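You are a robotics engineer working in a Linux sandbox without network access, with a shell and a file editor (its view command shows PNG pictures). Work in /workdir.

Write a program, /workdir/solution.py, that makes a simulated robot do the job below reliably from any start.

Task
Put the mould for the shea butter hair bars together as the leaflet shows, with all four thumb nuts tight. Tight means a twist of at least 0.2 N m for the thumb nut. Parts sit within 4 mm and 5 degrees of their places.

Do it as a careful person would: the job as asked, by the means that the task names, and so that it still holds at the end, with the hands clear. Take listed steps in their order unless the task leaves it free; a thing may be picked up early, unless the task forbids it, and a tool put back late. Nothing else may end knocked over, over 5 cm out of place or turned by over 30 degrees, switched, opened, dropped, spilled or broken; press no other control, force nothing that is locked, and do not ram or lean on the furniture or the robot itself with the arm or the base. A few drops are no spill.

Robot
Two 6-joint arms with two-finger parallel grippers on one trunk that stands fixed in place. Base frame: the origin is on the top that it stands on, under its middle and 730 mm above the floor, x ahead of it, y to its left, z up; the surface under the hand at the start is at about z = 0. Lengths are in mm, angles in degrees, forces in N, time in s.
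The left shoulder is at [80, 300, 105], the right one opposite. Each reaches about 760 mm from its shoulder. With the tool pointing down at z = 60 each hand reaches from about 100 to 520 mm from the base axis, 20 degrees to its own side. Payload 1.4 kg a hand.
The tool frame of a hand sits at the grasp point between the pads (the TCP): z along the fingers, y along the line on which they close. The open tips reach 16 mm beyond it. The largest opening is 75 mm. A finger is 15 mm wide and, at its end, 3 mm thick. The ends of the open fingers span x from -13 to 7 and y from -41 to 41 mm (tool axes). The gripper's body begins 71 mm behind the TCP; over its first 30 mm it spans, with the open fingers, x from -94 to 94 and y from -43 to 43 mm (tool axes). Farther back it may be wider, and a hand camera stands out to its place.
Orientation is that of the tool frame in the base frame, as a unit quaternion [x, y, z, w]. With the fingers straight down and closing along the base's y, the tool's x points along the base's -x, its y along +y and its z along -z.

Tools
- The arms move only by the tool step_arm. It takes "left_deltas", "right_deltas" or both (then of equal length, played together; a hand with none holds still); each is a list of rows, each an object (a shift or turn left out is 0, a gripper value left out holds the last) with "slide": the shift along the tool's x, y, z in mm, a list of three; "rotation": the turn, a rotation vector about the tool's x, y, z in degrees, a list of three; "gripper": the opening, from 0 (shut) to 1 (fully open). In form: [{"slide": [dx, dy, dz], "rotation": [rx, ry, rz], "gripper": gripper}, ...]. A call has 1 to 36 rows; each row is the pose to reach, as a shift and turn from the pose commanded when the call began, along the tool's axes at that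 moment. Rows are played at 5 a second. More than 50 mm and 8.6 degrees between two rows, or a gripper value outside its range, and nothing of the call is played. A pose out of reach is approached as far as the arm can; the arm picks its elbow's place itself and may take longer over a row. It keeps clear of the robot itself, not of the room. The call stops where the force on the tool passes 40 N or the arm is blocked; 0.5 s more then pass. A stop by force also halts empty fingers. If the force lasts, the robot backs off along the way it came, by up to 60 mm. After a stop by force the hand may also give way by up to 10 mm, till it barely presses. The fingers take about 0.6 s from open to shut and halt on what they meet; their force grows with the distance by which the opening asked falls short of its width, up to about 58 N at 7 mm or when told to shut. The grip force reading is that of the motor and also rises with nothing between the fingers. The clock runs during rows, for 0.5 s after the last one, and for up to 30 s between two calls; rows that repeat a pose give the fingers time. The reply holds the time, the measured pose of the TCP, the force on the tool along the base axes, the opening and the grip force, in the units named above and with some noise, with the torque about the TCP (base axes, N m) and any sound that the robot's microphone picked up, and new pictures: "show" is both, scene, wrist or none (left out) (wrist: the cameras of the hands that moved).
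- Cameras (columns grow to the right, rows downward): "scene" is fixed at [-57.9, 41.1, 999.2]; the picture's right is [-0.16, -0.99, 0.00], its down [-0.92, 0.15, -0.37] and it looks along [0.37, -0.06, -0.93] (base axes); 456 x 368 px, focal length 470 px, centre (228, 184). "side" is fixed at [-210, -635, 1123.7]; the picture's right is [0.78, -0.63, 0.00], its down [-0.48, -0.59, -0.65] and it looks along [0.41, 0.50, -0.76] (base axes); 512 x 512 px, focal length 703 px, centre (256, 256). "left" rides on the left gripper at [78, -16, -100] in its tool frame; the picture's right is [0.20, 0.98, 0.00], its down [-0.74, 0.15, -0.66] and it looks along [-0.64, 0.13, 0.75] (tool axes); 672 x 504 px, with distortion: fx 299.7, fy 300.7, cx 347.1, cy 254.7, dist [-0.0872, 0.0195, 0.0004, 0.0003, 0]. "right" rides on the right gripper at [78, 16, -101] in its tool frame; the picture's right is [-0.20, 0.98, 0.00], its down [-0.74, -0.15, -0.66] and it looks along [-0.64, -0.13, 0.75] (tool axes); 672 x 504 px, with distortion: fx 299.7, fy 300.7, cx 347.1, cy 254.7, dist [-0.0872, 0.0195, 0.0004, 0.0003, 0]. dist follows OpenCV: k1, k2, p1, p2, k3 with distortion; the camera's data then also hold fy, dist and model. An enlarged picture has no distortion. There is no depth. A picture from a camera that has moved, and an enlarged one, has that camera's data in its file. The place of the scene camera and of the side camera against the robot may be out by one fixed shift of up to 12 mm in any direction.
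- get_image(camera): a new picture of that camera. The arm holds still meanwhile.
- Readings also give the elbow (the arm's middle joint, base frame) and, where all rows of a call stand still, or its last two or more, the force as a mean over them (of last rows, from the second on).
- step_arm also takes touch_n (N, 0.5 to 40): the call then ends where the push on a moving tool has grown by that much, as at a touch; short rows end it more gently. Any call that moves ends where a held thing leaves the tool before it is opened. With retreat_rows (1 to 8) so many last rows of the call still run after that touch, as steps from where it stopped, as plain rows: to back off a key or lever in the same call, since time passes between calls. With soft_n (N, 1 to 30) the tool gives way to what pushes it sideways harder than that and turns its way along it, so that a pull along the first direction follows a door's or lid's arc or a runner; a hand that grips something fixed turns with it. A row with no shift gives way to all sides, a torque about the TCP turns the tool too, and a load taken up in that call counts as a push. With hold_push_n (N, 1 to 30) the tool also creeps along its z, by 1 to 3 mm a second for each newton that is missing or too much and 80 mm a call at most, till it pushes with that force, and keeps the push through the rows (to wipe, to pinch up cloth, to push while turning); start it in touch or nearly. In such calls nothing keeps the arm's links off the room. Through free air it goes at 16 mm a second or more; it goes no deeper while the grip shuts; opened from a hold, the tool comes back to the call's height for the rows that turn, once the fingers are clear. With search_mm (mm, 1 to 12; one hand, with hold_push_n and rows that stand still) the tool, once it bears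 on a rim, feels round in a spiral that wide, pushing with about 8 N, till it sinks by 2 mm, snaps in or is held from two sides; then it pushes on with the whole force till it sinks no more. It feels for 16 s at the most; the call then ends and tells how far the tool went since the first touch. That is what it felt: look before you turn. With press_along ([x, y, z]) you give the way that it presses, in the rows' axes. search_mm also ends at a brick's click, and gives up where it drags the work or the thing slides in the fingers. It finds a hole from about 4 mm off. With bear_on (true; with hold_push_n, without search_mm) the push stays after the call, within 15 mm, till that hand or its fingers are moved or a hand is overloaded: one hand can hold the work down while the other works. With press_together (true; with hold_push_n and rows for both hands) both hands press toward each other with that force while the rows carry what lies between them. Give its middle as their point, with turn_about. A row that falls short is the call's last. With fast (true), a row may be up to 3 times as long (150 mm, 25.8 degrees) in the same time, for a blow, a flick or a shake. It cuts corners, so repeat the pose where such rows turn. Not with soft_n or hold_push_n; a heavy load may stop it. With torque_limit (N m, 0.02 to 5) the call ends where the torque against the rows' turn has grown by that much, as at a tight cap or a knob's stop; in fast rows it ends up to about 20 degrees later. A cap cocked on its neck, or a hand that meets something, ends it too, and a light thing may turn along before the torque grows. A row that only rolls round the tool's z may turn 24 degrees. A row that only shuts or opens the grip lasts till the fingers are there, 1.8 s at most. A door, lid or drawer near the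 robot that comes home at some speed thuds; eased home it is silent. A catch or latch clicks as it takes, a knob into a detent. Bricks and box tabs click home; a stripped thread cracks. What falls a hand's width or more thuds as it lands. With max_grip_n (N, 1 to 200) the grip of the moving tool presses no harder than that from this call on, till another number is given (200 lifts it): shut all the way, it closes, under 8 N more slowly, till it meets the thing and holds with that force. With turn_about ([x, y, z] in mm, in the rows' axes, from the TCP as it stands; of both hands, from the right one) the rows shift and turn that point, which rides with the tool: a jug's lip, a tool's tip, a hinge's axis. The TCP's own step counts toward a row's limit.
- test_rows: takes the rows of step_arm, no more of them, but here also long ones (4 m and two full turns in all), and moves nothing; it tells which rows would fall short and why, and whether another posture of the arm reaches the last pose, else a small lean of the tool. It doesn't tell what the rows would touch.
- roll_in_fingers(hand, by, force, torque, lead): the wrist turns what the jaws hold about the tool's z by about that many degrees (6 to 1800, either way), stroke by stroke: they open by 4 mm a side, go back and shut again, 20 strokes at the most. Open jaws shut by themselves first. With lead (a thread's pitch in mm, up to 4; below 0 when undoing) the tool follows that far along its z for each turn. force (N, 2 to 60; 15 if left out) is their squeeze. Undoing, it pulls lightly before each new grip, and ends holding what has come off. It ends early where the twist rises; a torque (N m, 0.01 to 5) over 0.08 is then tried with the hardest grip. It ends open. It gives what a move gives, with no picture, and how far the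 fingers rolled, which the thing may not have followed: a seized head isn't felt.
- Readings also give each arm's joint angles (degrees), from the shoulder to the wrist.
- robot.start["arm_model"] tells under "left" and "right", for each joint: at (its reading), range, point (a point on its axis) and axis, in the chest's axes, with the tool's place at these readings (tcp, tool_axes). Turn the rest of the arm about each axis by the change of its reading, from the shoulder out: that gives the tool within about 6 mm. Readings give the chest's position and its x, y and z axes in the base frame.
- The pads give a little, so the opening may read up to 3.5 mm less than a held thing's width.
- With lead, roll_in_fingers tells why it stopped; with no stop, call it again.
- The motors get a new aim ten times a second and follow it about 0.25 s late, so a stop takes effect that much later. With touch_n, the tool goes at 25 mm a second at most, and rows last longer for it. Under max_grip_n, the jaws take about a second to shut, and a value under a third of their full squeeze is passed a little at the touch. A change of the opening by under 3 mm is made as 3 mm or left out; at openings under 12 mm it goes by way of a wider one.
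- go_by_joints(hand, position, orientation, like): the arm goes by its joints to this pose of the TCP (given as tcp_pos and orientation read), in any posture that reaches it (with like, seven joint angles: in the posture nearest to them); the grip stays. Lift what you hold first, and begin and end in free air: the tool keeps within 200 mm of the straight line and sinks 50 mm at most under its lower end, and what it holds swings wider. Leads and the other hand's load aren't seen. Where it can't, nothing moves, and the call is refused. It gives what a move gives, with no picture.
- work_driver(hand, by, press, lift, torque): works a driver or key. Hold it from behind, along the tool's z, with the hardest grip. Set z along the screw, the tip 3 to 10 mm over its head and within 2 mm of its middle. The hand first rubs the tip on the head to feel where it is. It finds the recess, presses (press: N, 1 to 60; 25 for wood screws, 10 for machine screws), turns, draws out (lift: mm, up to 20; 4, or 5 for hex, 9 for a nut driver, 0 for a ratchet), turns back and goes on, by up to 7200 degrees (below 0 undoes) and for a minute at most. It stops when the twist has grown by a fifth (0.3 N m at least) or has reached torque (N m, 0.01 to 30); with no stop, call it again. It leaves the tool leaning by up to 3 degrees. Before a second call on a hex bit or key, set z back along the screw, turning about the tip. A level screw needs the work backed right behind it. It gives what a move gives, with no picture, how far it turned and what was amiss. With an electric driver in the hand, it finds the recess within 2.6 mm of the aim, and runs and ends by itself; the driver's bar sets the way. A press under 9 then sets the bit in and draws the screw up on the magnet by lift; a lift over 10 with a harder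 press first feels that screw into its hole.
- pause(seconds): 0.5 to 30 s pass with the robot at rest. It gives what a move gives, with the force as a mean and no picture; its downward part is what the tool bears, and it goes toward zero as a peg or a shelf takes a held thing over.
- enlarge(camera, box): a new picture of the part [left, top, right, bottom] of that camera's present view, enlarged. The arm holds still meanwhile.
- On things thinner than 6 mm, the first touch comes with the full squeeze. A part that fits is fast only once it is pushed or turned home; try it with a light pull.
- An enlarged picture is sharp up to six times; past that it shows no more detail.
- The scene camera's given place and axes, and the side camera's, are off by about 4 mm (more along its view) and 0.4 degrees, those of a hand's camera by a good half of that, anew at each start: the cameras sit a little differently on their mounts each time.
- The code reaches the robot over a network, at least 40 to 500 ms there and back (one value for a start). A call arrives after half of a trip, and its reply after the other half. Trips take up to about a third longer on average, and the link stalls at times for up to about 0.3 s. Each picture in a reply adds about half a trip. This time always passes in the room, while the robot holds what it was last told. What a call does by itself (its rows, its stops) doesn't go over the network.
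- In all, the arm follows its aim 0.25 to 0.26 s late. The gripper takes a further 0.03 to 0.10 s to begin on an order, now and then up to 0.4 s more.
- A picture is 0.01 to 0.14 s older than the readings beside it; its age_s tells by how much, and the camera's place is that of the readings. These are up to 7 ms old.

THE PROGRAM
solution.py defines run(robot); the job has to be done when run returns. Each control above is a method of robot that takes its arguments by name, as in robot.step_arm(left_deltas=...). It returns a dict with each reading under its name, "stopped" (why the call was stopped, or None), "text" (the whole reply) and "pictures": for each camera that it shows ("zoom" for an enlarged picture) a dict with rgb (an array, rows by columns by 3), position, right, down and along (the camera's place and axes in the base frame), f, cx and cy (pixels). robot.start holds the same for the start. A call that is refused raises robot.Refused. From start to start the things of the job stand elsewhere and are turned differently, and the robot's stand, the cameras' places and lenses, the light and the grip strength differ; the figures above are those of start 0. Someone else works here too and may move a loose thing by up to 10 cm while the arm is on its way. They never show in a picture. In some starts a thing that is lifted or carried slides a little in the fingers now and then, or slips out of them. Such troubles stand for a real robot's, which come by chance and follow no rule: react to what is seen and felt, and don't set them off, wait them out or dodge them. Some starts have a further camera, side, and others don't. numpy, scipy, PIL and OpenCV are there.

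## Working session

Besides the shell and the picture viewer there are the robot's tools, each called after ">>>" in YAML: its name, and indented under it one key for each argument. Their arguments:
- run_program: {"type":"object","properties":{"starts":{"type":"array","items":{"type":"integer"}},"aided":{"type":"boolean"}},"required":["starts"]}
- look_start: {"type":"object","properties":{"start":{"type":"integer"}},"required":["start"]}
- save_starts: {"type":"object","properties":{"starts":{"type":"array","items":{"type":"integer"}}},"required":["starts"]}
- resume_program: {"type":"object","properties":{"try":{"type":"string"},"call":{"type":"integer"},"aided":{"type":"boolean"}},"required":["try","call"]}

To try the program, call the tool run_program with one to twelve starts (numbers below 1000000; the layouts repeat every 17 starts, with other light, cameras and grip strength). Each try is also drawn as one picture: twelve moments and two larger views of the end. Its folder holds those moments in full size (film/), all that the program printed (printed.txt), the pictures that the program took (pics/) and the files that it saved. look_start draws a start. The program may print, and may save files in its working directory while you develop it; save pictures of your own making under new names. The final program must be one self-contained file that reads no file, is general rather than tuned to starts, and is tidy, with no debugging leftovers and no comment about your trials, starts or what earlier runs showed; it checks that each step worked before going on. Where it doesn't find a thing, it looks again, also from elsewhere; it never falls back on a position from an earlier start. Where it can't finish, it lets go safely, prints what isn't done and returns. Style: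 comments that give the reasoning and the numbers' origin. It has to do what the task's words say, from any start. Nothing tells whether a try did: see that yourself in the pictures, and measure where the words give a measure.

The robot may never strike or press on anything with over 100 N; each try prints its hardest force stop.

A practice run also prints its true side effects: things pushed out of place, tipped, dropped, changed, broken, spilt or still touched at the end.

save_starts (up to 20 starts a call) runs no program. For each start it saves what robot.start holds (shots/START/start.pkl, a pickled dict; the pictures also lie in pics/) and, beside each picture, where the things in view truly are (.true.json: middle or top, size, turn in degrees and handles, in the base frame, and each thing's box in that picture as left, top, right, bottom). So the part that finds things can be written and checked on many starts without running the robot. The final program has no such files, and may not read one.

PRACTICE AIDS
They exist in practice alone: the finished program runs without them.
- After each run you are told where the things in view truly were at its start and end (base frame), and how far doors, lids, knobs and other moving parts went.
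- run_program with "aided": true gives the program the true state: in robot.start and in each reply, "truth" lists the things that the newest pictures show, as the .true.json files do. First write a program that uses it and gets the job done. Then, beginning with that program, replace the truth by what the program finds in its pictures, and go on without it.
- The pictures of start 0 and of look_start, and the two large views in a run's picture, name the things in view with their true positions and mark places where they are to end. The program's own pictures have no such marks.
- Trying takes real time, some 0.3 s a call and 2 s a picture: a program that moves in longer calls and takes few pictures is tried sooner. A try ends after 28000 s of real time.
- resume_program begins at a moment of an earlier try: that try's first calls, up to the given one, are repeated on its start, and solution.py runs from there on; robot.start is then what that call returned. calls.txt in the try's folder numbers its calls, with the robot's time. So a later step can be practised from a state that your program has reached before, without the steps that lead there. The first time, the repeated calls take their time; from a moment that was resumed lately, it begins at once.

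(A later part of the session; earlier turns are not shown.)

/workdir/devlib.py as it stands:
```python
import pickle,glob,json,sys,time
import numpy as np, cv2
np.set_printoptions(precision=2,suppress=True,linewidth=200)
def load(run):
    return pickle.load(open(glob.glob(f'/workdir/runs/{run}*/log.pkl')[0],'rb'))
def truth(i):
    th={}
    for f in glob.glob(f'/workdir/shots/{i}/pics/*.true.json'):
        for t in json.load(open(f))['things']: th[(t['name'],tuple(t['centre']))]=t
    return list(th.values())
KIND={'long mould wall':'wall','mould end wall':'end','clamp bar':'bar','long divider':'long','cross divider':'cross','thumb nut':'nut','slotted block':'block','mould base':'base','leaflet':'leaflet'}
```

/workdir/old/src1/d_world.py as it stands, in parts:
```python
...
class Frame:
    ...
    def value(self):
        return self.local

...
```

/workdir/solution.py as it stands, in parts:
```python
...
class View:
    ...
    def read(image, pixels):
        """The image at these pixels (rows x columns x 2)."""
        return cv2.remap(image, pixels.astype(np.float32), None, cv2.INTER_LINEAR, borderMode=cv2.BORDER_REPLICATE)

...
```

```bash
cd /workdir; cat src/c_sight.py src/d_world.py
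```

```text
# ----------------------------------------------------------------------------------------------
# Seeing: the shapes' edges are laid over a picture and pulled onto the edges found there.
# ----------------------------------------------------------------------------------------------
def blocked(eye, points, solids):
    """Which points lie behind one of these convex solids, as seen from eye (all in one frame)."""
    normals, offsets = solids[..., :3].reshape(-1, 3), solids[..., 3].ravel()
    room = (offsets - normals @ eye).astype(np.float32)
    rate = ((points - eye) @ normals.T).astype(np.float32)
    rate[np.abs(rate) < 1e-6] = 1e-6
    at = room / rate
    dims = (len(points),) + solids.shape[:2]
    enter = np.where(rate < 0, at, 0).reshape(dims).max(2)
    leave = np.where(rate > 0, at, 1).reshape(dims).min(2)
    return (enter < np.minimum(leave, 1)).any(1)


# Brightness, red against green and yellow against blue: some edges show in the hue alone.
OPPONENT = np.array([[0.33, 0.34, 0.33], [0.9, -0.9, 0.0], [0.35, 0.35, -0.7]], np.float32).T
DIRECTIONS = 8
CONTRAST = 0.028    # an edge counts half where the picture changes by this share of its brightness per pixel


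def direction_bin(across):
    return np.round(np.arctan2(across[..., 1], across[..., 0]) * DIRECTIONS / math.pi).astype(int) % DIRECTIONS


class View:
    """One picture with its lens. camera is the frame that it was taken from."""

    def __init__(self, picture, camera):
        self.camera = camera
        self.rgb = picture["rgb"]
        self.height, self.width = self.rgb.shape[:2]
        self.focal = np.array([picture["f"], picture.get("fy", picture["f"])])
        self.centre = np.array([picture["cx"], picture["cy"]]) - 0.5    # the first pixel's middle is at 0.5
        self.dist = np.array(picture.get("dist", np.zeros(5)), float)
        self.smooth = cv2.GaussianBlur(self.rgb.astype(np.float32), (0, 0), 0.7)
        self.kept = {}
        self.ordinal = picture.get("ordinal")  # DBG

    def project(self, points):
        """Pixels of points given in the camera's frame."""
        xy = points[..., :2] / np.maximum(points[..., 2:], 1.0)
        if self.dist.any():
            k1, k2, p1, p2, k3 = self.dist
            x, y = xy[..., 0], xy[..., 1]
            r2 = x * x + y * y
            scale = 1 + r2 * (k1 + r2 * (k2 + r2 * k3))
            xy = np.stack([x * scale + 2 * p1 * x * y + p2 * (r2 + 2 * x * x),
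                           y * scale + p1 * (r2 + 2 * y * y) + 2 * p2 * x * y], -1)
        return xy * self.focal + self.centre

    def lens(self, points):
        """How the pixel (2) moves with each point (3) of the camera's frame."""
        at = self.project(points)
        return np.stack([(self.project(points + 0.01 * e) - at) / 0.01 for e in np.eye(3)], -1)

    def shows(self, points, margin=4):
        u = self.project(points)
        inside = (u > margin).all(-1) & (u < [self.width - 1 - margin, self.height - 1 - margin]).all(-1)
        return inside & (points[..., 2] > 20)

    @staticmethod
    def read(image, pixels):
        """The image at these pixels (rows x columns x 2)."""
        return cv2.remap(image, pixels.astype(np.float32), None, cv2.INTER_LINEAR, borderMode=cv2.BORDER_REPLICATE)

    def likeness(self, colour):
        """How well each pixel has this colour, from 0 to 1. The limits lie midway between the colours that
        the parts and the table have in these cameras; ratios to green change little with the light."""
        if "hue" not in self.kept:
            logs = np.log(self.smooth + 4)
            self.kept["hue"] = logs[..., 0] - logs[..., 1], logs[..., 2] - logs[..., 1], logs[..., 1].copy()
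        if colour not in self.kept:
            red, blue, light = self.kept["hue"]
            orange = red + 0.35 * blue    # 0 for yellow, brass and the table, 0.16 for wood, 0.27 for the end walls
            self.kept[colour] = {
                "teal": lambda: ramp(red, -0.03, -0.2) * ramp(blue, 0.3, 0.15),
                "wood": lambda: ramp(red, 0.15, 0.24) * ramp(orange, 0.05, 0.11) * ramp(blue, -0.05, -0.15),
                "brown": lambda: ramp(red, 0.18, 0.28) * ramp(orange, 0.13, 0.2) * ramp(light, 4.8, 4.4),
                "gold": lambda: ramp(blue, -0.36, -0.55) * ramp(orange, 0.16, 0.08),
                "warm": lambda: ramp(red, 0.15, 0.24) * ramp(blue, -0.05, -0.15),
                "grey": lambda: ramp(red, -0.2, -0.08) * ramp(red, 0.3, 0.2) * ramp(blue, -0.55, -0.38),
                "bright": lambda: self.likeness("grey") * ramp(light - np.median(light), 0.1, 0.3),
            }[colour]().astype(np.float32)
        return self.kept[colour]

    def maps(self, colours, reach):
        """Shrunken maps that answer to an edge of each direction within reach pixels, and then one for each
        colour, with the factor that they are shrunk by."""
        if "edges" not in self.kept:
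            image = self.smooth @ OPPONENT
            gx, gy = cv2.Sobel(image, -1, 1, 0, scale=1 / 8), cv2.Sobel(image, -1, 0, 1, scale=1 / 8)
            xx, xy, yy = [cv2.transform(a, np.ones((1, 3))) for a in (gx * gx, gx * gy, gy * gy)]
            square = (xx + yy) / (image[..., 0] + 40) ** 2
            strength = (255 * square / (square + CONTRAST ** 2)).astype(np.uint8)
            below = (np.arctan2(2 * xy, xx - yy) * (DIRECTIONS / math.tau) + DIRECTIONS).astype(np.uint8) % DIRECTIONS
            self.kept["edges"] = [strength * ((below == b) | (below == (b - 1) % DIRECTIONS)) for b in range(DIRECTIONS)]
        shrink = max(1, int(reach / 1.5))
        window = np.ones((2 * int(0.7 * reach) + 1,) * 2, np.uint8)
        layers = [cv2.dilate(edges, window)[::shrink, ::shrink] / np.float32(255) for edges in self.kept["edges"]]
        layers += [self.likeness(colour)[::shrink, ::shrink] for colour in colours]
        layers = np.array([cv2.GaussianBlur(layer, (0, 0), 0.6 * reach / shrink) for layer in layers])
        layers[:DIRECTIONS] -= 0.7 * layers[:DIRECTIONS].mean(0)    # print and clutter have edges of all directions
        layers[:, [0, -1], :] = layers[:, :, [0, -1]] = 0
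        return layers, shrink


def look_up(maps, layer, pixels):
    layers, shrink = maps
    at = np.clip(pixels / shrink + 0.5, 0, np.float32(layers.shape[:0:-1]) - 1).astype(np.int32)
    return layers[layer, at[..., 1], at[..., 0]]


def outline_points(shape, eye, focal):
    """Points, some 6 px apart, on those edges of a shape that face the eye (in the shape's frame): place,
    way, outward normal, whether the edge is part of the outline, and a number for each edge."""
    out = []
    if len(shape.edges):
        a, b, n1, n2 = shape.edges.transpose(1, 0, 2)
        sight = eye - (a + b) / 2
        far = np.linalg.norm(sight, axis=1)
        facing = np.c_[(sight * n1).sum(1), (sight * n2).sum(1)] / far[:, None]
        pixels = focal * np.linalg.norm(cross(b - a, sight), axis=1) / far ** 2
        # A face seen almost edge-on has its two edges too close together to tell apart.
        keep = (facing.max(1) > 0.07) & ((facing.min(1) > 0.07) | (facing.min(1) < 0)) & (pixels > 4)
        counts = np.where(keep, np.clip(pixels / 6, 1, 60), 0).astype(int)
        which = np.repeat(np.arange(len(a)), counts)
        share = (np.arange(len(which)) - np.repeat(np.cumsum(counts) - counts, counts) + 0.5) / counts[which]
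        way = (b - a)[which]
        out.append((a[which] + share[:, None] * way, way / np.linalg.norm(way, axis=1)[:, None],
                    (n1 + n2)[which], facing.min(1)[which] < 0, which))
    number = len(shape.edges)
    for x, y, z, radius, kind in shape.rims:
        sight = eye - (x, y, z)
        around = 2 * math.pi * radius * focal / np.linalg.norm(sight)
        a = np.linspace(0, 2 * math.pi, int(np.clip(around / 3.5, 8, 48)), endpoint=False)
        outward = np.c_[np.cos(a), np.sin(a), 0 * a]
        side_seen, foot = outward @ sight > radius, kind == 0
        keep = side_seen if foot else np.full(len(a), sight[2] > 0)
        keep = keep & (around > 12)
        out.append((((x, y, z) + radius * outward)[keep], np.c_[-np.sin(a), np.cos(a), 0 * a][keep],
                    (outward if foot else kind * outward + UP)[keep], ((kind < 0) | foot | ~side_seen)[keep],
                    (number + np.arange(len(a)) * 4 // len(a))[keep]))
        number += 4
    for x, y, radius, foot, top in shape.posts:
        sight = eye - (x, y, (foot + top) / 2)
        level = max(np.linalg.norm(sight[:2]), 1e-6)
        count = int(min(40, focal * (top - foot) * level / (sight @ sight) / 6))
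        for side in (-1, 1):
            if count and level > 2 * radius:
                a = math.atan2(sight[1], sight[0]) + side * math.acos(radius / level)
                outward = np.array([math.cos(a), math.sin(a), 0])
                heights = foot + (top - foot) * (np.arange(count) + 0.5) / count
                out.append(((x, y, 0) + radius * outward + heights[:, None] * UP, np.tile(UP, (count, 1)),
                            np.tile(outward, (count, 1)), np.ones(count, bool), np.full(count, number)))
            number += 1
    return [np.concatenate(part) for part in zip(*out)]


# ----------------------------------------------------------------------------------------------
# What is known: every pose with its uncertainty, in one Kalman filter that each picture improves.
# A spread is the standard deviation along and about a frame's own x, y and z.
# ----------------------------------------------------------------------------------------------
def own_motion(T):
    """What a mm along and a degree about each axis of a frame at T do: shift at the base's origin, turn in radians."""
    turn = math.radians(1) * T[:3, :3]
    return np.block([[T[:3, :3], skew(T[:3, 3]) @ turn], [np.zeros((3, 3)), turn]])


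class Frame:
    """A pose relative to a parent frame (None: the base frame), with six slots in the filter."""

    def __init__(self, world, parent, local, spread):
        self.world, self.parent, self.local = world, parent, local
        self.slots = world.enrol(self, spread)

    def pose(self):
        return self.local if self.parent is None else self.parent.pose() @ self.local

    def motion(self):
        """How the frame moves per unit of each slot."""
        G = np.zeros((6, len(self.world.doubt))) if self.parent is None else self.parent.motion()
        G[:, self.slots] += own_motion(self.pose())
        return G

    def state(self):
        return self.parent, self.local

    def correct(self, state, by):
        self.parent, self.local = state[0], state[1] @ pose(by[:3], by[3:]) if by.any() else state[1]

    def put(self, parent, local, spread):
        """Starts afresh from this pose."""
        self.parent, self.local = parent, local
        self.world.doubt[self.slots, :] = self.world.doubt[:, self.slots] = 0
        self.loosen(spread)

    def loosen(self, spread):
        self.world.doubt[self.slots, self.slots] += np.diag(np.square(spread))


class Thing(Frame):
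    def __init__(self, world, kind):
        super().__init__(world, None, np.eye(4), np.zeros(6))
        self.kind, self.shape = kind, SHAPES[kind]
        self.known = False
        self.count, self.match, self.fill = 0, 0.0, 0.0    # in the last picture: edge points, edges and colour found
        world.things.append(self)

    def middle(self):
        return apply(self.pose(), self.shape.middle)

    def family(self):
        """The thing and all that rides on it."""
        return [self] + [t for t in self.world.present() if t.parent is self]

    def lie(self, T, spread, spread_yaw):
        """Starts afresh at rest on the table, where it can only shift and turn in the table's plane."""
        self.put(None, T, np.zeros(6))
        self.shove(spread, spread_yaw)
        self.loosen([0.1, 0.1, 0.1, 0.03, 0.03, 0.03])
        self.known = True

    def shove(self, spread, spread_yaw):
        """Allows for its having been pushed about on the table."""
        R = self.pose()[:3, :3]
        self.world.doubt[self.slots, self.slots] += block_diag(spread ** 2 * R[:2].T @ R[:2],
                                                               spread_yaw ** 2 * np.outer(R[2], R[2]))

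    def turn_round(self):
        """Takes the thing to be turned by half a turn about its own z."""
        signs = np.array([-1, -1, 1, -1, -1, 1])
        self.local = self.local @ flat_pose(0, 0, 0, 180)
        self.world.doubt[self.slots, :] *= signs[:, None]
        self.world.doubt[:, self.slots] *= signs

    def in_view(self):
        return self.count >= 12

    def agrees(self):
        """Where a thing truly is, most of its edges and its colour show; beside it, few do."""
        return self.in_view() and self.match > 0.42 and self.fill > 0.45


def most_agree(things):
    """What rides on a thing may hide most of it, so the greater part of all their edges decides."""
    return 2 * sum(t.count for t in things if t.agrees()) > sum(t.count for t in things if t.in_view())


class World:
    def __init__(self):
        self.doubt = np.zeros((0, 0))    # the covariance of all slots
        self.members, self.things, self.arms = [], [], []
        self.random = np.random.default_rng(0)

    def enrol(self, member, spread):
        first = len(self.doubt)
        self.doubt = block_diag(self.doubt, np.diag(np.square(spread)))
        self.members.append(member)
        return slice(first, len(self.doubt))

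    def present(self):
        return [t for t in self.things if t.known]

    def save(self):
        return [m.state() for m in self.members], self.doubt.copy()

    def restore(self, saved, by=None):
        """Goes back to a saved state, corrected by so much in each slot."""
        self.doubt = saved[1].copy()
        by = np.zeros(len(self.doubt)) if by is None else by
        for member, state in zip(self.members, saved[0]):
            member.correct(state, by[member.slots])

    def hidden(self, view, points):
        """Which points (base frame) some thing or arm hides from this view."""
        eye = view.camera.pose()[:3, 3]
        out = np.zeros(len(points), bool)
        for thing in self.present():
            back = inverse(thing.pose())
            near, there = apply(back, eye), apply(back, points)
            maybe = np.flatnonzero(~out & blocked(near, there, thing.shape.bounds[None]))
            if len(maybe):
                out[maybe] = blocked(near, there[maybe], thing.shape.solids)
        for arm in self.arms:
            out[~out] = arm.hides(view.camera, points[~out])
        return out


class Marks:
    """The edge points and the coloured spots of some things that a view should show. Spots have edge -1."""

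    def __init__(self, world, view, things):
        self.view, self.things = view, things
        camera, rows = view.camera.pose(), []
        for i, thing in enumerate(things):
            T = thing.pose()
            eye = apply(inverse(T), camera[:3, 3])
            place, way, normal, outline, edge = outline_points(thing.shape, eye, view.focal[0])
            spots, faces = thing.shape.spots.transpose(1, 0, 2)
            facing = np.flatnonzero(((eye - spots) * faces).sum(1) > 0.2 * np.linalg.norm(eye - spots, axis=1))
            facing = facing[::len(facing) // 70 + 1]
            place, normal = np.vstack([place, spots[facing]]), np.vstack([normal, faces[facing]])
            way, outline = np.vstack([way, faces[facing]]), np.r_[outline, np.zeros(len(facing), bool)]
            keep = view.shows(apply(inverse(camera) @ T, place))
            parts = (np.full(len(place), i), place, way @ T[:3, :3].T, outline,
                     np.r_[edge + 1000 * i, np.full(len(facing), -1)], apply(T, place + 0.25 * normal))
            rows.append([part[keep] for part in parts])
        *parts, lifted = [np.concatenate(part) for part in zip(*rows)]
        keep = ~world.hidden(view, lifted)
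        self.owner, self.place, way, self.outline, self.edge = [part[keep] for part in parts]
        self.on_edge = self.edge >= 0
        self.update()
        self.lens = view.lens(self.seen) @ camera[:3, :3].T
        along = np.einsum("nij,nj->ni", self.lens, way)
        self.across = np.c_[-along[:, 1], along[:, 0]] / np.maximum(np.linalg.norm(along, axis=1), 1e-9)[:, None]
        _, group, sizes = np.unique(self.edge, return_inverse=True, return_counts=True)
        self.fellows = sizes[group]    # how many points share each point's edge

    def update(self):
        poses = np.array([t.pose() for t in self.things])[self.owner]
        self.where = np.einsum("nij,nj->ni", poses[:, :3, :3], self.place) + poses[:, :3, 3]
        self.seen = apply(inverse(self.view.camera.pose()), self.where)
        self.pixels = self.view.project(self.seen)

    def slopes(self):
        """How each point moves in the picture (2) per unit of each slot."""
        rows = np.concatenate([self.lens, cross(self.where[:, None], self.lens)], 2)
        own = self.view.camera.motion()
        out = np.zeros(rows.shape[:2] + own.shape[1:])
        for i in np.unique(self.owner):
            out[self.owner == i] = rows[self.owner == i] @ (self.things[i].motion() - own)
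        return out

    def worth(self):
        """An edge point's say in a score. Long edges still match when a thing is off along them, so count less."""
        return self.on_edge * np.where(self.outline, 1, 0.5) / np.sqrt(np.maximum(self.fellows / 3, 1))

    def find_edges(self, reach):
        """Across each point, the three strongest edges within reach pixels: offsets and strengths (0 to 1)."""
        view, step = self.view, 0.5
        t = np.arange(-reach - 1.5, reach + 1.6, step)
        line = self.pixels[:, None] + t[:, None] * self.across[:, None]
        side = np.c_[-self.across[:, 1], self.across[:, 0]][:, None]
        profile = sum(view.read(view.smooth, line + s * side) for s in (-1.3, 0, 1.3)) @ OPPONENT / 3
        slope = np.linalg.norm(profile[:, 2:] - profile[:, :-2], axis=2) / (2 * step)
        a, b, c = slope[:, :-2], slope[:, 1:-1], slope[:, 2:]
        offset = t[2:-2] + step * np.clip((c - a) / np.maximum(2 * (2 * b - a - c), 1e-6), -0.5, 0.5)
        contrast = b / (profile[:, 2:-2, 0] + 40)
        strength = ((b > a) & (b >= c) & self.on_edge[:, None]) * contrast ** 2 / (contrast ** 2 + CONTRAST ** 2)
        best = np.argsort(-strength * contrast, axis=1)[:, :3]
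        return np.take_along_axis(offset, best, 1), np.take_along_axis(strength, best, 1)


def search(world, view, things):
    """Tries thousands of the errors that the filter still allows, from coarse to fine, and returns the one
    that lays the things' edges and colours best on the picture."""
    marks = Marks(world, view, things)
    if marks.on_edge.sum() < 8:
        return np.zeros(len(world.doubt))
    colours = sorted({t.shape.colour for t in things})
    worth = marks.worth() / marks.worth().sum() + 0.3 * ~marks.on_edge / max(1, (~marks.on_edge).sum())
    some = np.flatnonzero(world.random.random(len(worth)) < 300 * worth)
    worth = np.maximum(worth[some], 1 / 300).astype(np.float32)
    layer = np.where(marks.on_edge, direction_bin(marks.across),
                     DIRECTIONS + np.array([colours.index(t.shape.colour) for t in things])[marks.owner])[some]
    slopes = marks.slopes()[some].reshape(2 * len(some), -1)
    # The few combinations of errors that move the points most, each scaled to one standard deviation.
    used = np.flatnonzero(np.abs(slopes).max(0) > 1e-9)
    sizes, ways = np.linalg.eigh(world.doubt[np.ix_(used, used)])
    sizes, ways = sizes[sizes > 1e-9], ways[:, sizes > 1e-9]
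    root = world.doubt[:, used] @ ways / np.sqrt(sizes)
    _, moves, modes = np.linalg.svd(slopes @ root / math.sqrt(len(some)), full_matrices=False)
    moves = moves[:max(1, min(9, (moves > 0.6).sum()))]
    basis = root @ modes[:len(moves)].T
    shifts, origin = (slopes @ basis).T.astype(np.float32), marks.pixels[some].astype(np.float32)
    tries, reach = 1.2 * world.random.normal(size=(2000 if moves[0] > 4 else 700, len(moves))), max(1.5, moves[0] / 4)
    while True:
        maps = view.maps(colours, reach)
        for _ in range(2):
            pixels = origin + (tries.astype(np.float32) @ shifts).reshape(len(tries), -1, 2)
            best = tries[np.argsort(0.002 * (tries ** 2).sum(1) - look_up(maps, layer, pixels) @ worth)[:50]]
            jitter = world.random.normal(size=(600, len(moves))) * np.minimum(0.6, 0.6 * reach / moves)
            tries = np.vstack([best, np.repeat(best, 12, 0) + jitter])
        if reach <= 1.5:
            return basis @ best[0]
        reach = max(1.5, reach / 1.8)


def fit(world, view, things, by):
    """From the correction by on, pulls the things' edges onto the picture's and updates the filter."""
    saved = world.save()
    doubt = saved[1]
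    world.restore(saved, by)
    for reach in (5.0, 3.0, 2.0):
        marks = Marks(world, view, things)
        if marks.on_edge.sum() < 8:
            world.restore(saved)
            return
        offsets, strengths = marks.find_edges(reach)
        origin = marks.pixels
        # The points of one edge share its faults (0.2 px, 0.1 mm), so a long edge counts as no more than two.
        shared = 0.2 ** 2 + (0.1 * view.focal[0] / marks.seen[:, 2]) ** 2
        variance = (0.4 ** 2 + marks.fellows / 2 * shared) * np.where(marks.outline, 1, 2)
        J = np.einsum("ni,nij->nj", marks.across, marks.slopes())
        used = np.flatnonzero(np.abs(J).max(0) > 1e-9)
        J, block = J[:, used], doubt[np.ix_(used, used)]
        for width in reach * np.array([0.5, 0.35, 0.25]):
            misses = offsets - ((marks.pixels - origin) * marks.across).sum(1)[:, None]
            shares = strengths * np.exp(-0.5 * (misses / width) ** 2)
            shares /= shares.sum(1)[:, None] + 0.15    # the rest goes to "no edge here"
            weight = shares.sum(1) / (variance + 0.3 * width ** 2)
            miss = (shares * misses).sum(1) / np.maximum(shares.sum(1), 1e-9)
            H = J.T @ (weight[:, None] * J)
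            gain = np.linalg.solve(np.eye(len(used)) + block @ H, doubt[used]).T
            by = gain @ (J.T @ (weight * miss) + H @ by[used])
            world.restore(saved, by)
            marks.update()
    after = doubt - gain @ H @ doubt[used]
    world.doubt = (after + after.T) / 2


def judge(world, view, things):
    """Notes for each thing how much of it is in view, and how much of its edges and colour the picture has."""
    marks = Marks(world, view, things)
    found, worth = np.zeros(len(marks.owner)), marks.worth()
    if len(found):
        offsets, strengths = marks.find_edges(2.0)
        slack = 1.0 + 0.3 * view.focal[0] / marks.seen[:, 2:]    # 1 px and 0.3 mm
        found = (ramp(strengths, 0.15, 0.5) * (np.abs(offsets) < slack)).max(1)
    for i, thing in enumerate(things):
        edges, spots = (marks.owner == i) & marks.on_edge, (marks.owner == i) & ~marks.on_edge
        thing.count = int(edges.sum())
        thing.match = found[edges] @ worth[edges] / max(worth[edges].sum(), 1e-9)
        thing.fill = 1.0
        if spots.sum() > 3:
            thing.fill = float(view.read(view.likeness(thing.shape.colour), marks.pixels[None, spots]).mean())
    marks.found = found  # DBG
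    view.marks = marks  # DBG


def measure(world, view, things):
    """Improves the filter with those of the things that the picture shows where they are thought to be."""
    judge(world, view, things)
    view.all = things  # DBG
    things = [t for t in things if t.count]
    saved = world.save()
    for _ in range(3):
        if not things:
            return
        fit(world, view, things, search(world, view, things))
        judge(world, view, things)
        good = [t for t in things if t.agrees()]
        if len(good) == sum(t.in_view() for t in things) and good:
            return
        world.restore(saved)
        things = good
    for thing in things:
        thing.count = 0
```

```bash
cd /workdir; cat t11.py; ls runs | tr '\n' ' '; python3 -m pyflakes solution.py 2>&1 | head
```

```text
# offline planning check: moves are teleports
from devlib import *
exec(open('solution.py').read())
def tele(arm,q): arm.q=np.array(q); arm.flange=arm.kinematics.forward(arm.q)
def go(self,postures,step=0,opening=None,free=True):
    tele(self,postures[-1]); self.opening=self.opening if opening is None else opening
Arm.go=go; Arm.allowed=lambda *a:True; Arm.regain=lambda s:None
for d in sorted(glob.glob('runs/%s_*'%sys.argv[1]),key=lambda d:int(d.split('start')[1])):
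    i=int(d.split('start')[1])
    if len(sys.argv)>2 and str(i) not in sys.argv[2:]: continue
    j=restore_job(sorted(glob.glob(d+'/ck*.pkl'))[0]); t0=time.time(); out=[]; st=pickle.load(open(f'shots/{i}/start.pkl','rb')); j.watched=None
    for a in j.arms: a.first_view=View(st['pictures'][a.name],a.camera); a.post=a.aside()
    j.choose_posts()
    for kind in STEPS:
        n=0
        while j.free_places(kind) and n<12:
            n+=1; LOG.clear()
            try:
                part,arm,g,place,spot=j.plan(kind); G=GRASPS[kind].poses[g]; cost=[x for x in LOG if x[0]=='say'][-1][1].split()[4]
                j.withdraw(j.other(arm),j.other(arm).post); T=part.pose()@G; op=Room(arm,[part]).opening_for(kind,T)
                j.travel(arm,Room(arm).column(shifted(T,GRASPS[kind].rises[g]*UP),op)[-1],op); tele(arm,arm.posture(shifted(T,16*UP))); arm.opening=part.shape.size[1]
                part.put(arm.tool,inverse(G),np.ones(6)); arm.held=part
                lean=-round(math.degrees(math.asin(G[2,0])))
                if spot is None:
                    opts=[place@flat_pose(0,0,0,y) for y in TURNS[kind]]; P=opts[j.bring(arm,[j.base.pose()@P for P in opts],ENTRY[kind]-place[2,3]+HOVER)]
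                    part.put(j.base,P,np.ones(6))
                else: j.bring(arm,[spot],20); part.lie(spot,1,1)
                arm.held=None
                out.append('%s%s%s:%s%s'%(kind[0],arm.name[0].upper(),'>' if spot is not None else '',cost,'/%d'%lean if lean else ''))
            except Trouble as e:
                out.append('!%s: %s'%(kind,e)); 
                for a in j.arms: a.held=None
                for p,P in zip([p for p in j.parts if p.kind==kind and p.parent is not j.base],j.free_places(kind)): p.put(j.base,P,np.ones(6))
    print(i,j.base.middle()[:2].round(),round(yaw_of(j.base.pose())),sum(l.known for l in j.leaflets),'%.0fs'%(time.time()-t0),' '.join(out))
002_start0 003_start0 004_start0 004_start17 004_start34 005_start0 006_start0 007_start0 007_start1 007_start2 007_start4 007_start8 007_start9 008_start0 008_start1 008_start2 008_start3 008_start4 008_start5 008_start6 008_start7 008_start8 009_start0 010_start0 011_start4 012_start0 012_start1 012_start6 013_start1 013_start5 014_start0 014_start1 014_start3 014_start5 014_start6 
python3.13: No module named pyflakes
```

```bash
cd /workdir; cat > names.py <<'E'
import ast,sys,builtins,symtable
src=open(sys.argv[1]).read(); top=symtable.symtable(src,'x','exec')
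defined={s.get_name() for s in top.get_symbols() if s.is_assigned() or s.is_imported() or s.is_namespace()}|set(dir(builtins))
used=set()
def walk(t):
    for s in t.get_symbols():
        if s.is_referenced() and s.is_global():
            used.add(s.get_name())
            if s.get_name() not in defined: print('undefined',s.get_name(),'in',t.get_name(),t.get_lineno())
    for c in t.get_children(): walk(c)
walk(top)
tree=ast.parse(src)
attrs={n.attr for n in ast.walk(tree) if isinstance(n,ast.Attribute) and isinstance(n.ctx,ast.Load)}
meths={n.name for c in ast.walk(tree) if isinstance(c,ast.ClassDef) for n in c.body if isinstance(n,ast.FunctionDef)}
stores={n.attr for n in ast.walk(tree) if isinstance(n,ast.Attribute) and isinstance(n.ctx,ast.Store)}
print('unused globals',[s.get_name() for s in top.get_symbols() if (s.is_assigned() or s.is_namespace() or s.is_imported()) and s.get_name() not in used and not s.is_referenced()])
print('unused methods',[m for m in meths if m not in attrs and not m.startswith('__')])
print('unread attrs',[m for m in stores if m not in attrs])
for n in ast.walk(tree):
    if isinstance(n,ast.Attribute) and isinstance(n.value,ast.Name) and n.value.id in('self','arm','part','nut','world','thing','watcher','room') and n.attr not in meths|stores and n.attr not in('REAL','SQUARE'): print('attr?',n.value.id,n.attr,n.lineno)
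E
python3 names.py solution.py
```

```text
unused globals ['wrap', 'tilt_of', 'os', 'sys', 'io', 'restore_job', 'finger_solids', 'Grasps', 'run']
unused methods ['persistent_load', 'persistent_id']
unread attrs []
```

>>> run_program:
  starts: [0,1,5,6,9,10,11,12,13,14,15,16]

```text
start 0: the simulator could not run this start; take another

start 1: the simulator could not run this start; take another

start 5: the simulator could not run this start; take another

start 6: the simulator could not run this start; take another

start 9: the simulator could not run this start; take another

start 10: the simulator could not run this start; take another

start 11: the program ran to its end; ended at 8753 s after 8066 calls; force stops 0; side effects: none; picture: runs/015_start11/film.png
truly, at the start (base frame, mm): long mould wall middle [364.0, 331.0, 23.0], turned -92.0 degrees; mould end wall middle [304.0, -274.0, 28.0], turned -103.0 degrees; clamp bar middle [241.0, 294.0, 7.0], turned -101.0 degrees; long mould wall middle [472.0, 340.0, 23.0], turned -107.0 degrees; mould end wall middle [339.0, -282.0, 28.0], turned -103.0 degrees; clamp bar middle [103.0, 86.0, 7.0], turned 121.0 degrees; long divider middle [374.0, -290.0, 27.0], turned -103.0 degrees; cross divider middle [199.0, -250.0, 35.0], turned -103.0 degrees; cross divider middle [234.0, -258.0, 35.0], turned -103.0 degrees; cross divider middle [269.0, -266.0, 35.0], turned -103.0 degrees; thumb nut middle [305.0, 351.0, 8.0], turned 25.0 degrees; thumb nut middle [206.0, 432.0, 8.0], turned 177.0 degrees; thumb nut middle [312.0, 428.0, 8.0], turned 158.0 degrees; thumb nut middle [130.0, 240.0, 8.0], turned 151.0 degrees; slotted block middle [287.0, -270.0, 8.0], turned -13.0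 degrees; small hair roller middle [385.0, -481.0, 31.0], turned -180.0 degrees
truly, at the end (base frame, mm): long mould wall middle [354.0, 27.0, 36.0], turned -92.0 degrees; mould end wall middle [300.0, 113.0, 37.0], turned -2.0 degrees; clamp bar middle [302.0, 126.0, 66.0], turned 179.0 degrees; long mould wall middle [245.0, 30.0, 36.0], turned 89.0 degrees; mould end wall middle [296.0, -55.0, 37.0], turned 178.0 degrees; clamp bar middle [298.0, -68.0, 66.0], turned 179.0 degrees; long divider middle [299.0, 29.0, 36.0], turned -91.0 degrees; cross divider middle [300.0, 70.0, 44.0], turned -2.0 degrees; cross divider middle [299.0, 29.0, 44.0], turned 178.0 degrees; cross divider middle [298.0, -12.0, 44.0], turned 178.0 degrees; thumb nut middle [248.0, 128.0, 80.0], turned 52.0 degrees; thumb nut middle [243.0, -66.0, 80.0], turned 163.0 degrees; thumb nut middle [358.0, 125.0, 80.0], turned -162.0 degrees; thumb nut middle [352.0, -69.0, 80.0], turned -101.0 degrees; slotted block middle [287.0, -270.0, 8.0], turned -13.0 degrees; leaflet middle [557.0, -85.0, 133.0], turned -83.0 degrees
the left arm stopped: stopped in row 1 (left hand): the held thing left the tool; the commanded pose is now the measured one
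the right arm stopped: stopped in row 10 (right hand): the held thing left the tool; the commanded pose is now the measured one
done
calls 8066 time 8753.0 cpu 864

start 12: the program did not end by itself; ended at 248 s after 104 calls; force stops 0; side effects: none; picture: runs/015_start12/film.png
truly, at the start (base frame, mm): long mould wall middle [343.0, 471.0, 23.0], turned -100.0 degrees; mould end wall middle [205.0, -104.0, 28.0], turned -108.0 degrees; clamp bar middle [162.0, 391.0, 7.0], turned 20.0 degrees; long mould wall middle [401.0, 445.0, 23.0], turned 90.0 degrees; mould end wall middle [239.0, -115.0, 28.0], turned -108.0 degrees; clamp bar middle [275.0, 448.0, 7.0], turned -96.0 degrees; long divider middle [274.0, -126.0, 27.0], turned -108.0 degrees; cross divider middle [103.0, -70.0, 35.0], turned -108.0 degrees; cross divider middle [137.0, -81.0, 35.0], turned -108.0 degrees; cross divider middle [171.0, -92.0, 35.0], turned -108.0 degrees; thumb nut middle [190.0, 138.0, 8.0], turned -67.0 degrees; thumb nut middle [170.0, 516.0, 8.0], turned -153.0 degrees; thumb nut middle [561.0, 425.0, 8.0], turned 175.0 degrees; thumb nut middle [90.0, 175.0, 8.0], turned 73.0 degrees; small hair roller middle [385.0, -331.0, 31.0], turned -180.0 degrees; large hair roller middle [319.0, -331.0, 31.0], turned -180.0 degrees
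truly, at the end (base frame, mm): long mould wall middle [246.0, 180.0, 37.0], turned 90.0 degrees; mould end wall middle [205.0, -104.0, 28.0], turned -108.0 degrees; clamp bar middle [162.0, 391.0, 7.0], turned 20.0 degrees; long mould wall middle [355.0, 180.0, 37.0], turned -90.0 degrees; mould end wall middle [239.0, -115.0, 28.0], turned -108.0 degrees; clamp bar middle [275.0, 448.0, 7.0], turned -96.0 degrees; long divider middle [274.0, -126.0, 27.0], turned -108.0 degrees; cross divider middle [103.0, -70.0, 35.0], turned -108.0 degrees; cross divider middle [137.0, -81.0, 35.0], turned -108.0 degrees; cross divider middle [171.0, -92.0, 35.0], turned -108.0 degrees; thumb nut middle [190.0, 138.0, 8.0], turned -67.0 degrees; thumb nut middle [170.0, 516.0, 8.0], turned -153.0 degrees; thumb nut middle [561.0, 425.0, 8.0], turned 175.0 degrees; thumb nut middle [90.0, 175.0, 8.0], turned 73.0 degrees; slotted block middle [188.0, -98.0, 8.0], turned -18.0 degrees; medium hair roller middle [253.0, -331.0, 31.0], turned -180.0 degrees

start 13: the program did not end by itself; ended at 158 s after 64 calls; force stops 0; side effects: bars side0 is still touched; picture: runs/015_start13/film.png
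truly, at the start (base frame, mm): long mould wall middle [324.0, 543.0, 23.0], turned -90.0 degrees; mould end wall middle [229.0, 37.0, 28.0], turned -82.0 degrees; clamp bar middle [113.0, 459.0, 7.0], turned 159.0 degrees; long mould wall middle [405.0, 548.0, 23.0], turned -95.0 degrees; mould end wall middle [264.0, 42.0, 28.0], turned -82.0 degrees; clamp bar middle [248.0, 486.0, 7.0], turned -65.0 degrees; long divider middle [300.0, 47.0, 27.0], turned -82.0 degrees; cross divider middle [122.0, 22.0, 35.0], turned -82.0 degrees; cross divider middle [157.0, 27.0, 35.0], turned -82.0 degrees; cross divider middle [193.0, 32.0, 35.0], turned -82.0 degrees; thumb nut middle [233.0, 603.0, 8.0], turned -58.0 degrees; thumb nut middle [307.0, 711.0, 8.0], turned 128.0 degrees; thumb nut middle [194.0, 383.0, 8.0], turned 146.0 degrees; thumb nut middle [136.0, 594.0, 8.0], turned -76.0 degrees; large hair roller middle [385.0, -299.0, 31.0], turned 180.0 degrees; small hair roller middle [385.0, -231.0, 31.0], turned -180.0 degrees
truly, at the end (base frame, mm): long mould wall middle [357.0, 282.0, 111.0], turned -90.0 degrees; mould end wall middle [229.0, 37.0, 28.0], turned -82.0 degrees; clamp bar middle [113.0, 459.0, 7.0], turned 159.0 degrees; long mould wall middle [405.0, 548.0, 23.0], turned -95.0 degrees; mould end wall middle [264.0, 42.0, 28.0], turned -82.0 degrees; clamp bar middle [248.0, 486.0, 7.0], turned -65.0 degrees; long divider middle [300.0, 47.0, 27.0], turned -82.0 degrees; cross divider middle [122.0, 22.0, 35.0], turned -82.0 degrees; cross divider middle [157.0, 27.0, 35.0], turned -82.0 degrees; cross divider middle [193.0, 32.0, 35.0], turned -82.0 degrees; thumb nut middle [233.0, 603.0, 8.0], turned -58.0 degrees; thumb nut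 middle [307.0, 711.0, 8.0], turned 128.0 degrees; thumb nut middle [194.0, 383.0, 8.0], turned 146.0 degrees; thumb nut middle [136.0, 594.0, 8.0], turned -76.0 degrees; mould base middle [301.0, 280.0, 40.0], turned -90.0 degrees; leaflet middle [551.0, 397.0, 133.0], turned -90.0 degrees

start 14: the simulator could not run this start; take another

start 15: the simulator could not run this start; take another

start 16: the program ran to its end; ended at 109 s after 47 calls; force stops 0; side effects: bars side1 is still touched; picture: runs/015_start16/film.png
truly, at the start (base frame, mm): long mould wall middle [450.0, 368.0, 23.0], turned -77.0 degrees; mould end wall middle [269.0, 10.0, 28.0], turned -55.0 degrees; clamp bar middle [163.0, 246.0, 7.0], turned -113.0 degrees; long mould wall middle [374.0, 590.0, 23.0], turned -26.0 degrees; mould end wall middle [299.0, 30.0, 28.0], turned -55.0 degrees; clamp bar middle [36.0, 588.0, 7.0], turned -109.0 degrees; long divider middle [328.0, 51.0, 27.0], turned -55.0 degrees; cross divider middle [180.0, -52.0, 35.0], turned -55.0 degrees; cross divider middle [210.0, -31.0, 35.0], turned -55.0 degrees; cross divider middle [239.0, -11.0, 35.0], turned -55.0 degrees; thumb nut middle [315.0, 446.0, 8.0], turned 153.0 degrees; thumb nut middle [132.0, 400.0, 8.0], turned -141.0 degrees; thumb nut middle [237.0, 589.0, 8.0], turned -10.0 degrees; thumb nut middle [340.0, 684.0, 8.0], turned -118.0 degrees; large hair roller middle [385.0, -299.0, 31.0], turned 180.0 degrees; small hair roller middle [385.0, -231.0, 31.0], turned -180.0 degrees
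truly, at the end (base frame, mm): long mould wall middle [450.0, 368.0, 23.0], turned -77.0 degrees; mould end wall middle [269.0, 10.0, 28.0], turned -55.0 degrees; clamp bar middle [163.0, 246.0, 7.0], turned -113.0 degrees; long mould wall middle [376.0, 590.0, 23.0], turned -27.0 degrees; mould end wall middle [299.0, 30.0, 28.0], turned -55.0 degrees; clamp bar middle [36.0, 588.0, 7.0], turned -109.0 degrees; long divider middle [328.0, 51.0, 27.0], turned -55.0 degrees; cross divider middle [180.0, -52.0, 35.0], turned -55.0 degrees; cross divider middle [210.0, -31.0, 35.0], turned -55.0 degrees; cross divider middle [239.0, -11.0, 35.0], turned -55.0 degrees; thumb nut middle [315.0, 446.0, 8.0], turned 153.0 degrees; thumb nut middle [132.0, 400.0, 8.0], turned -141.0 degrees; thumb nut middle [237.0, 589.0, 8.0], turned -10.0 degrees; thumb nut middle [340.0, 684.0, 8.0], turned -118.0 degrees; small hair roller middle [385.0, -231.0, 31.0], turned -180.0 degrees; large hair roller middle [319.0, -231.0, 31.0], turned -180.0 degrees
the fingers did not get down beside the wall
the fingers did not get down beside the wall
the fingers did not get down beside the wall
the fingers did not get down beside the wall
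the fingers did not get down beside the wall
cent call last):
  File "solution.py", line 221, in dev_run
    try: body(Rec(robot))
         ~~~~^^^^^^^^^^^^
  File "solution.py", line 2139, in body
    j=Job(robot); j.park(); j.assemble()
                            ~~~~~~~~~~^^
  File "solution.py", line 2126, in assemble
    self.step(kind)
    ~~~~~~~~~^^^^^^
  File "solution.py", line 2113, in step
    self.pick(arm, part, grasp)
    ~~~~~~~~~^^^^^^^^^^^^^^^^^^
  File "solution.py", line 1816, in pick
    raise Trouble(f"the fingers did not get down beside the {kind}")
<run_path>.Trouble: the fingers did not get down beside the wall

calls 47 time 108.8 cpu 19
```

```bash
cd /workdir; ls -d runs/015*; for s in 12 13; do echo == $s; cat runs/015_start$s/printed.txt | tail -5; tail -5 runs/015_start$s/log.txt; ls runs/015_start$s | head -30 | tr '\n' ' '; done; free -m; df -h /workdir | tail -1; du -sh runs/015*
```

```text
runs/015_start0
runs/015_start1
runs/015_start10
runs/015_start11
runs/015_start12
runs/015_start13
runs/015_start14
runs/015_start15
runs/015_start16
runs/015_start5
runs/015_start6
runs/015_start9
== 12
  99  233.9   view own ba36/83/88 wa73/100/100 wa180/91/100
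  99  233.9 placed [ 0.7 -0.9  0.5] [ 0.2  0.1 -0. ] match 1.00
  99  233.9 CHECKPOINT end
  99  233.9 plan end right cost 3.4 spot 0 margin 6 grasp [ 7.4 -0.  46.5] [-0.3  0.  -0.9]
 102  242.8   view left bl15/100/100 ba74/94/94 en10/74/98 en9/55/88 lo16/95/100 wa73/94/100 wa47/93/100 ba29/91/100 ba54/99/100 nu21/100/94 nu6/100/99
calls.txt ck0004.pkl ck0055.pkl ck0099.pkl film film.png log.txt o0010.jpg o0012.jpg o0014.jpg o0016.jpg o0018.jpg o0024.jpg o0024w.jpg o0027.jpg o0027w.jpg o0030.jpg o0030w.jpg o0033.jpg o0033w.jpg o0036.jpg o0036w.jpg o0039.jpg o0039w.jpg o0042.jpg o0042w.jpg o0045.jpg o0045w.jpg o0048.jpg o0048w.jpg == 13
  60  138.3 in hand 0.1 mm 0.0 deg, match 0.97
  61  138.3   view watch ba293/94/100 wa93/95/99
  61  138.3   view own ba129/96/100 wa45/96/100
  61  138.3 line up [-0.7 -1.2 -0. ] [-0.1 -0.8 -0.1] height 7.6 worst 1.47 leeway 13.9
  63  143.2 in hand 0.0 mm 0.0 deg, match 0.97
calls.txt ck0004.pkl film film.png log.txt o0010.jpg o0013.jpg o0015.jpg o0017.jpg o0019.jpg o0025.jpg o0025w.jpg o0028.jpg o0028w.jpg o0031.jpg o0031w.jpg o0034.jpg o0034w.jpg o0037.jpg o0037w.jpg o0040.jpg o0040w.jpg o0043.jpg o0043w.jpg o0046.jpg o0046w.jpg o0049.jpg o0049w.jpg o0052.jpg o0052w.jpg                total        used        free      shared  buff/cache   available
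Mem:            3984         346        3300          13         572        3638
Swap:              0           0           0
/dev/vda        252G  7.2G   74G   9% /
239M	runs/015_start0
246M	runs/015_start1
60M	runs/015_start10
3.1G	runs/015_start11
85M	runs/015_start12
37M	runs/015_start13
207M	runs/015_start14
112M	runs/015_start15
102M	runs/015_start16
233M	runs/015_start5
209M	runs/015_start6
195M	runs/015_start9
```

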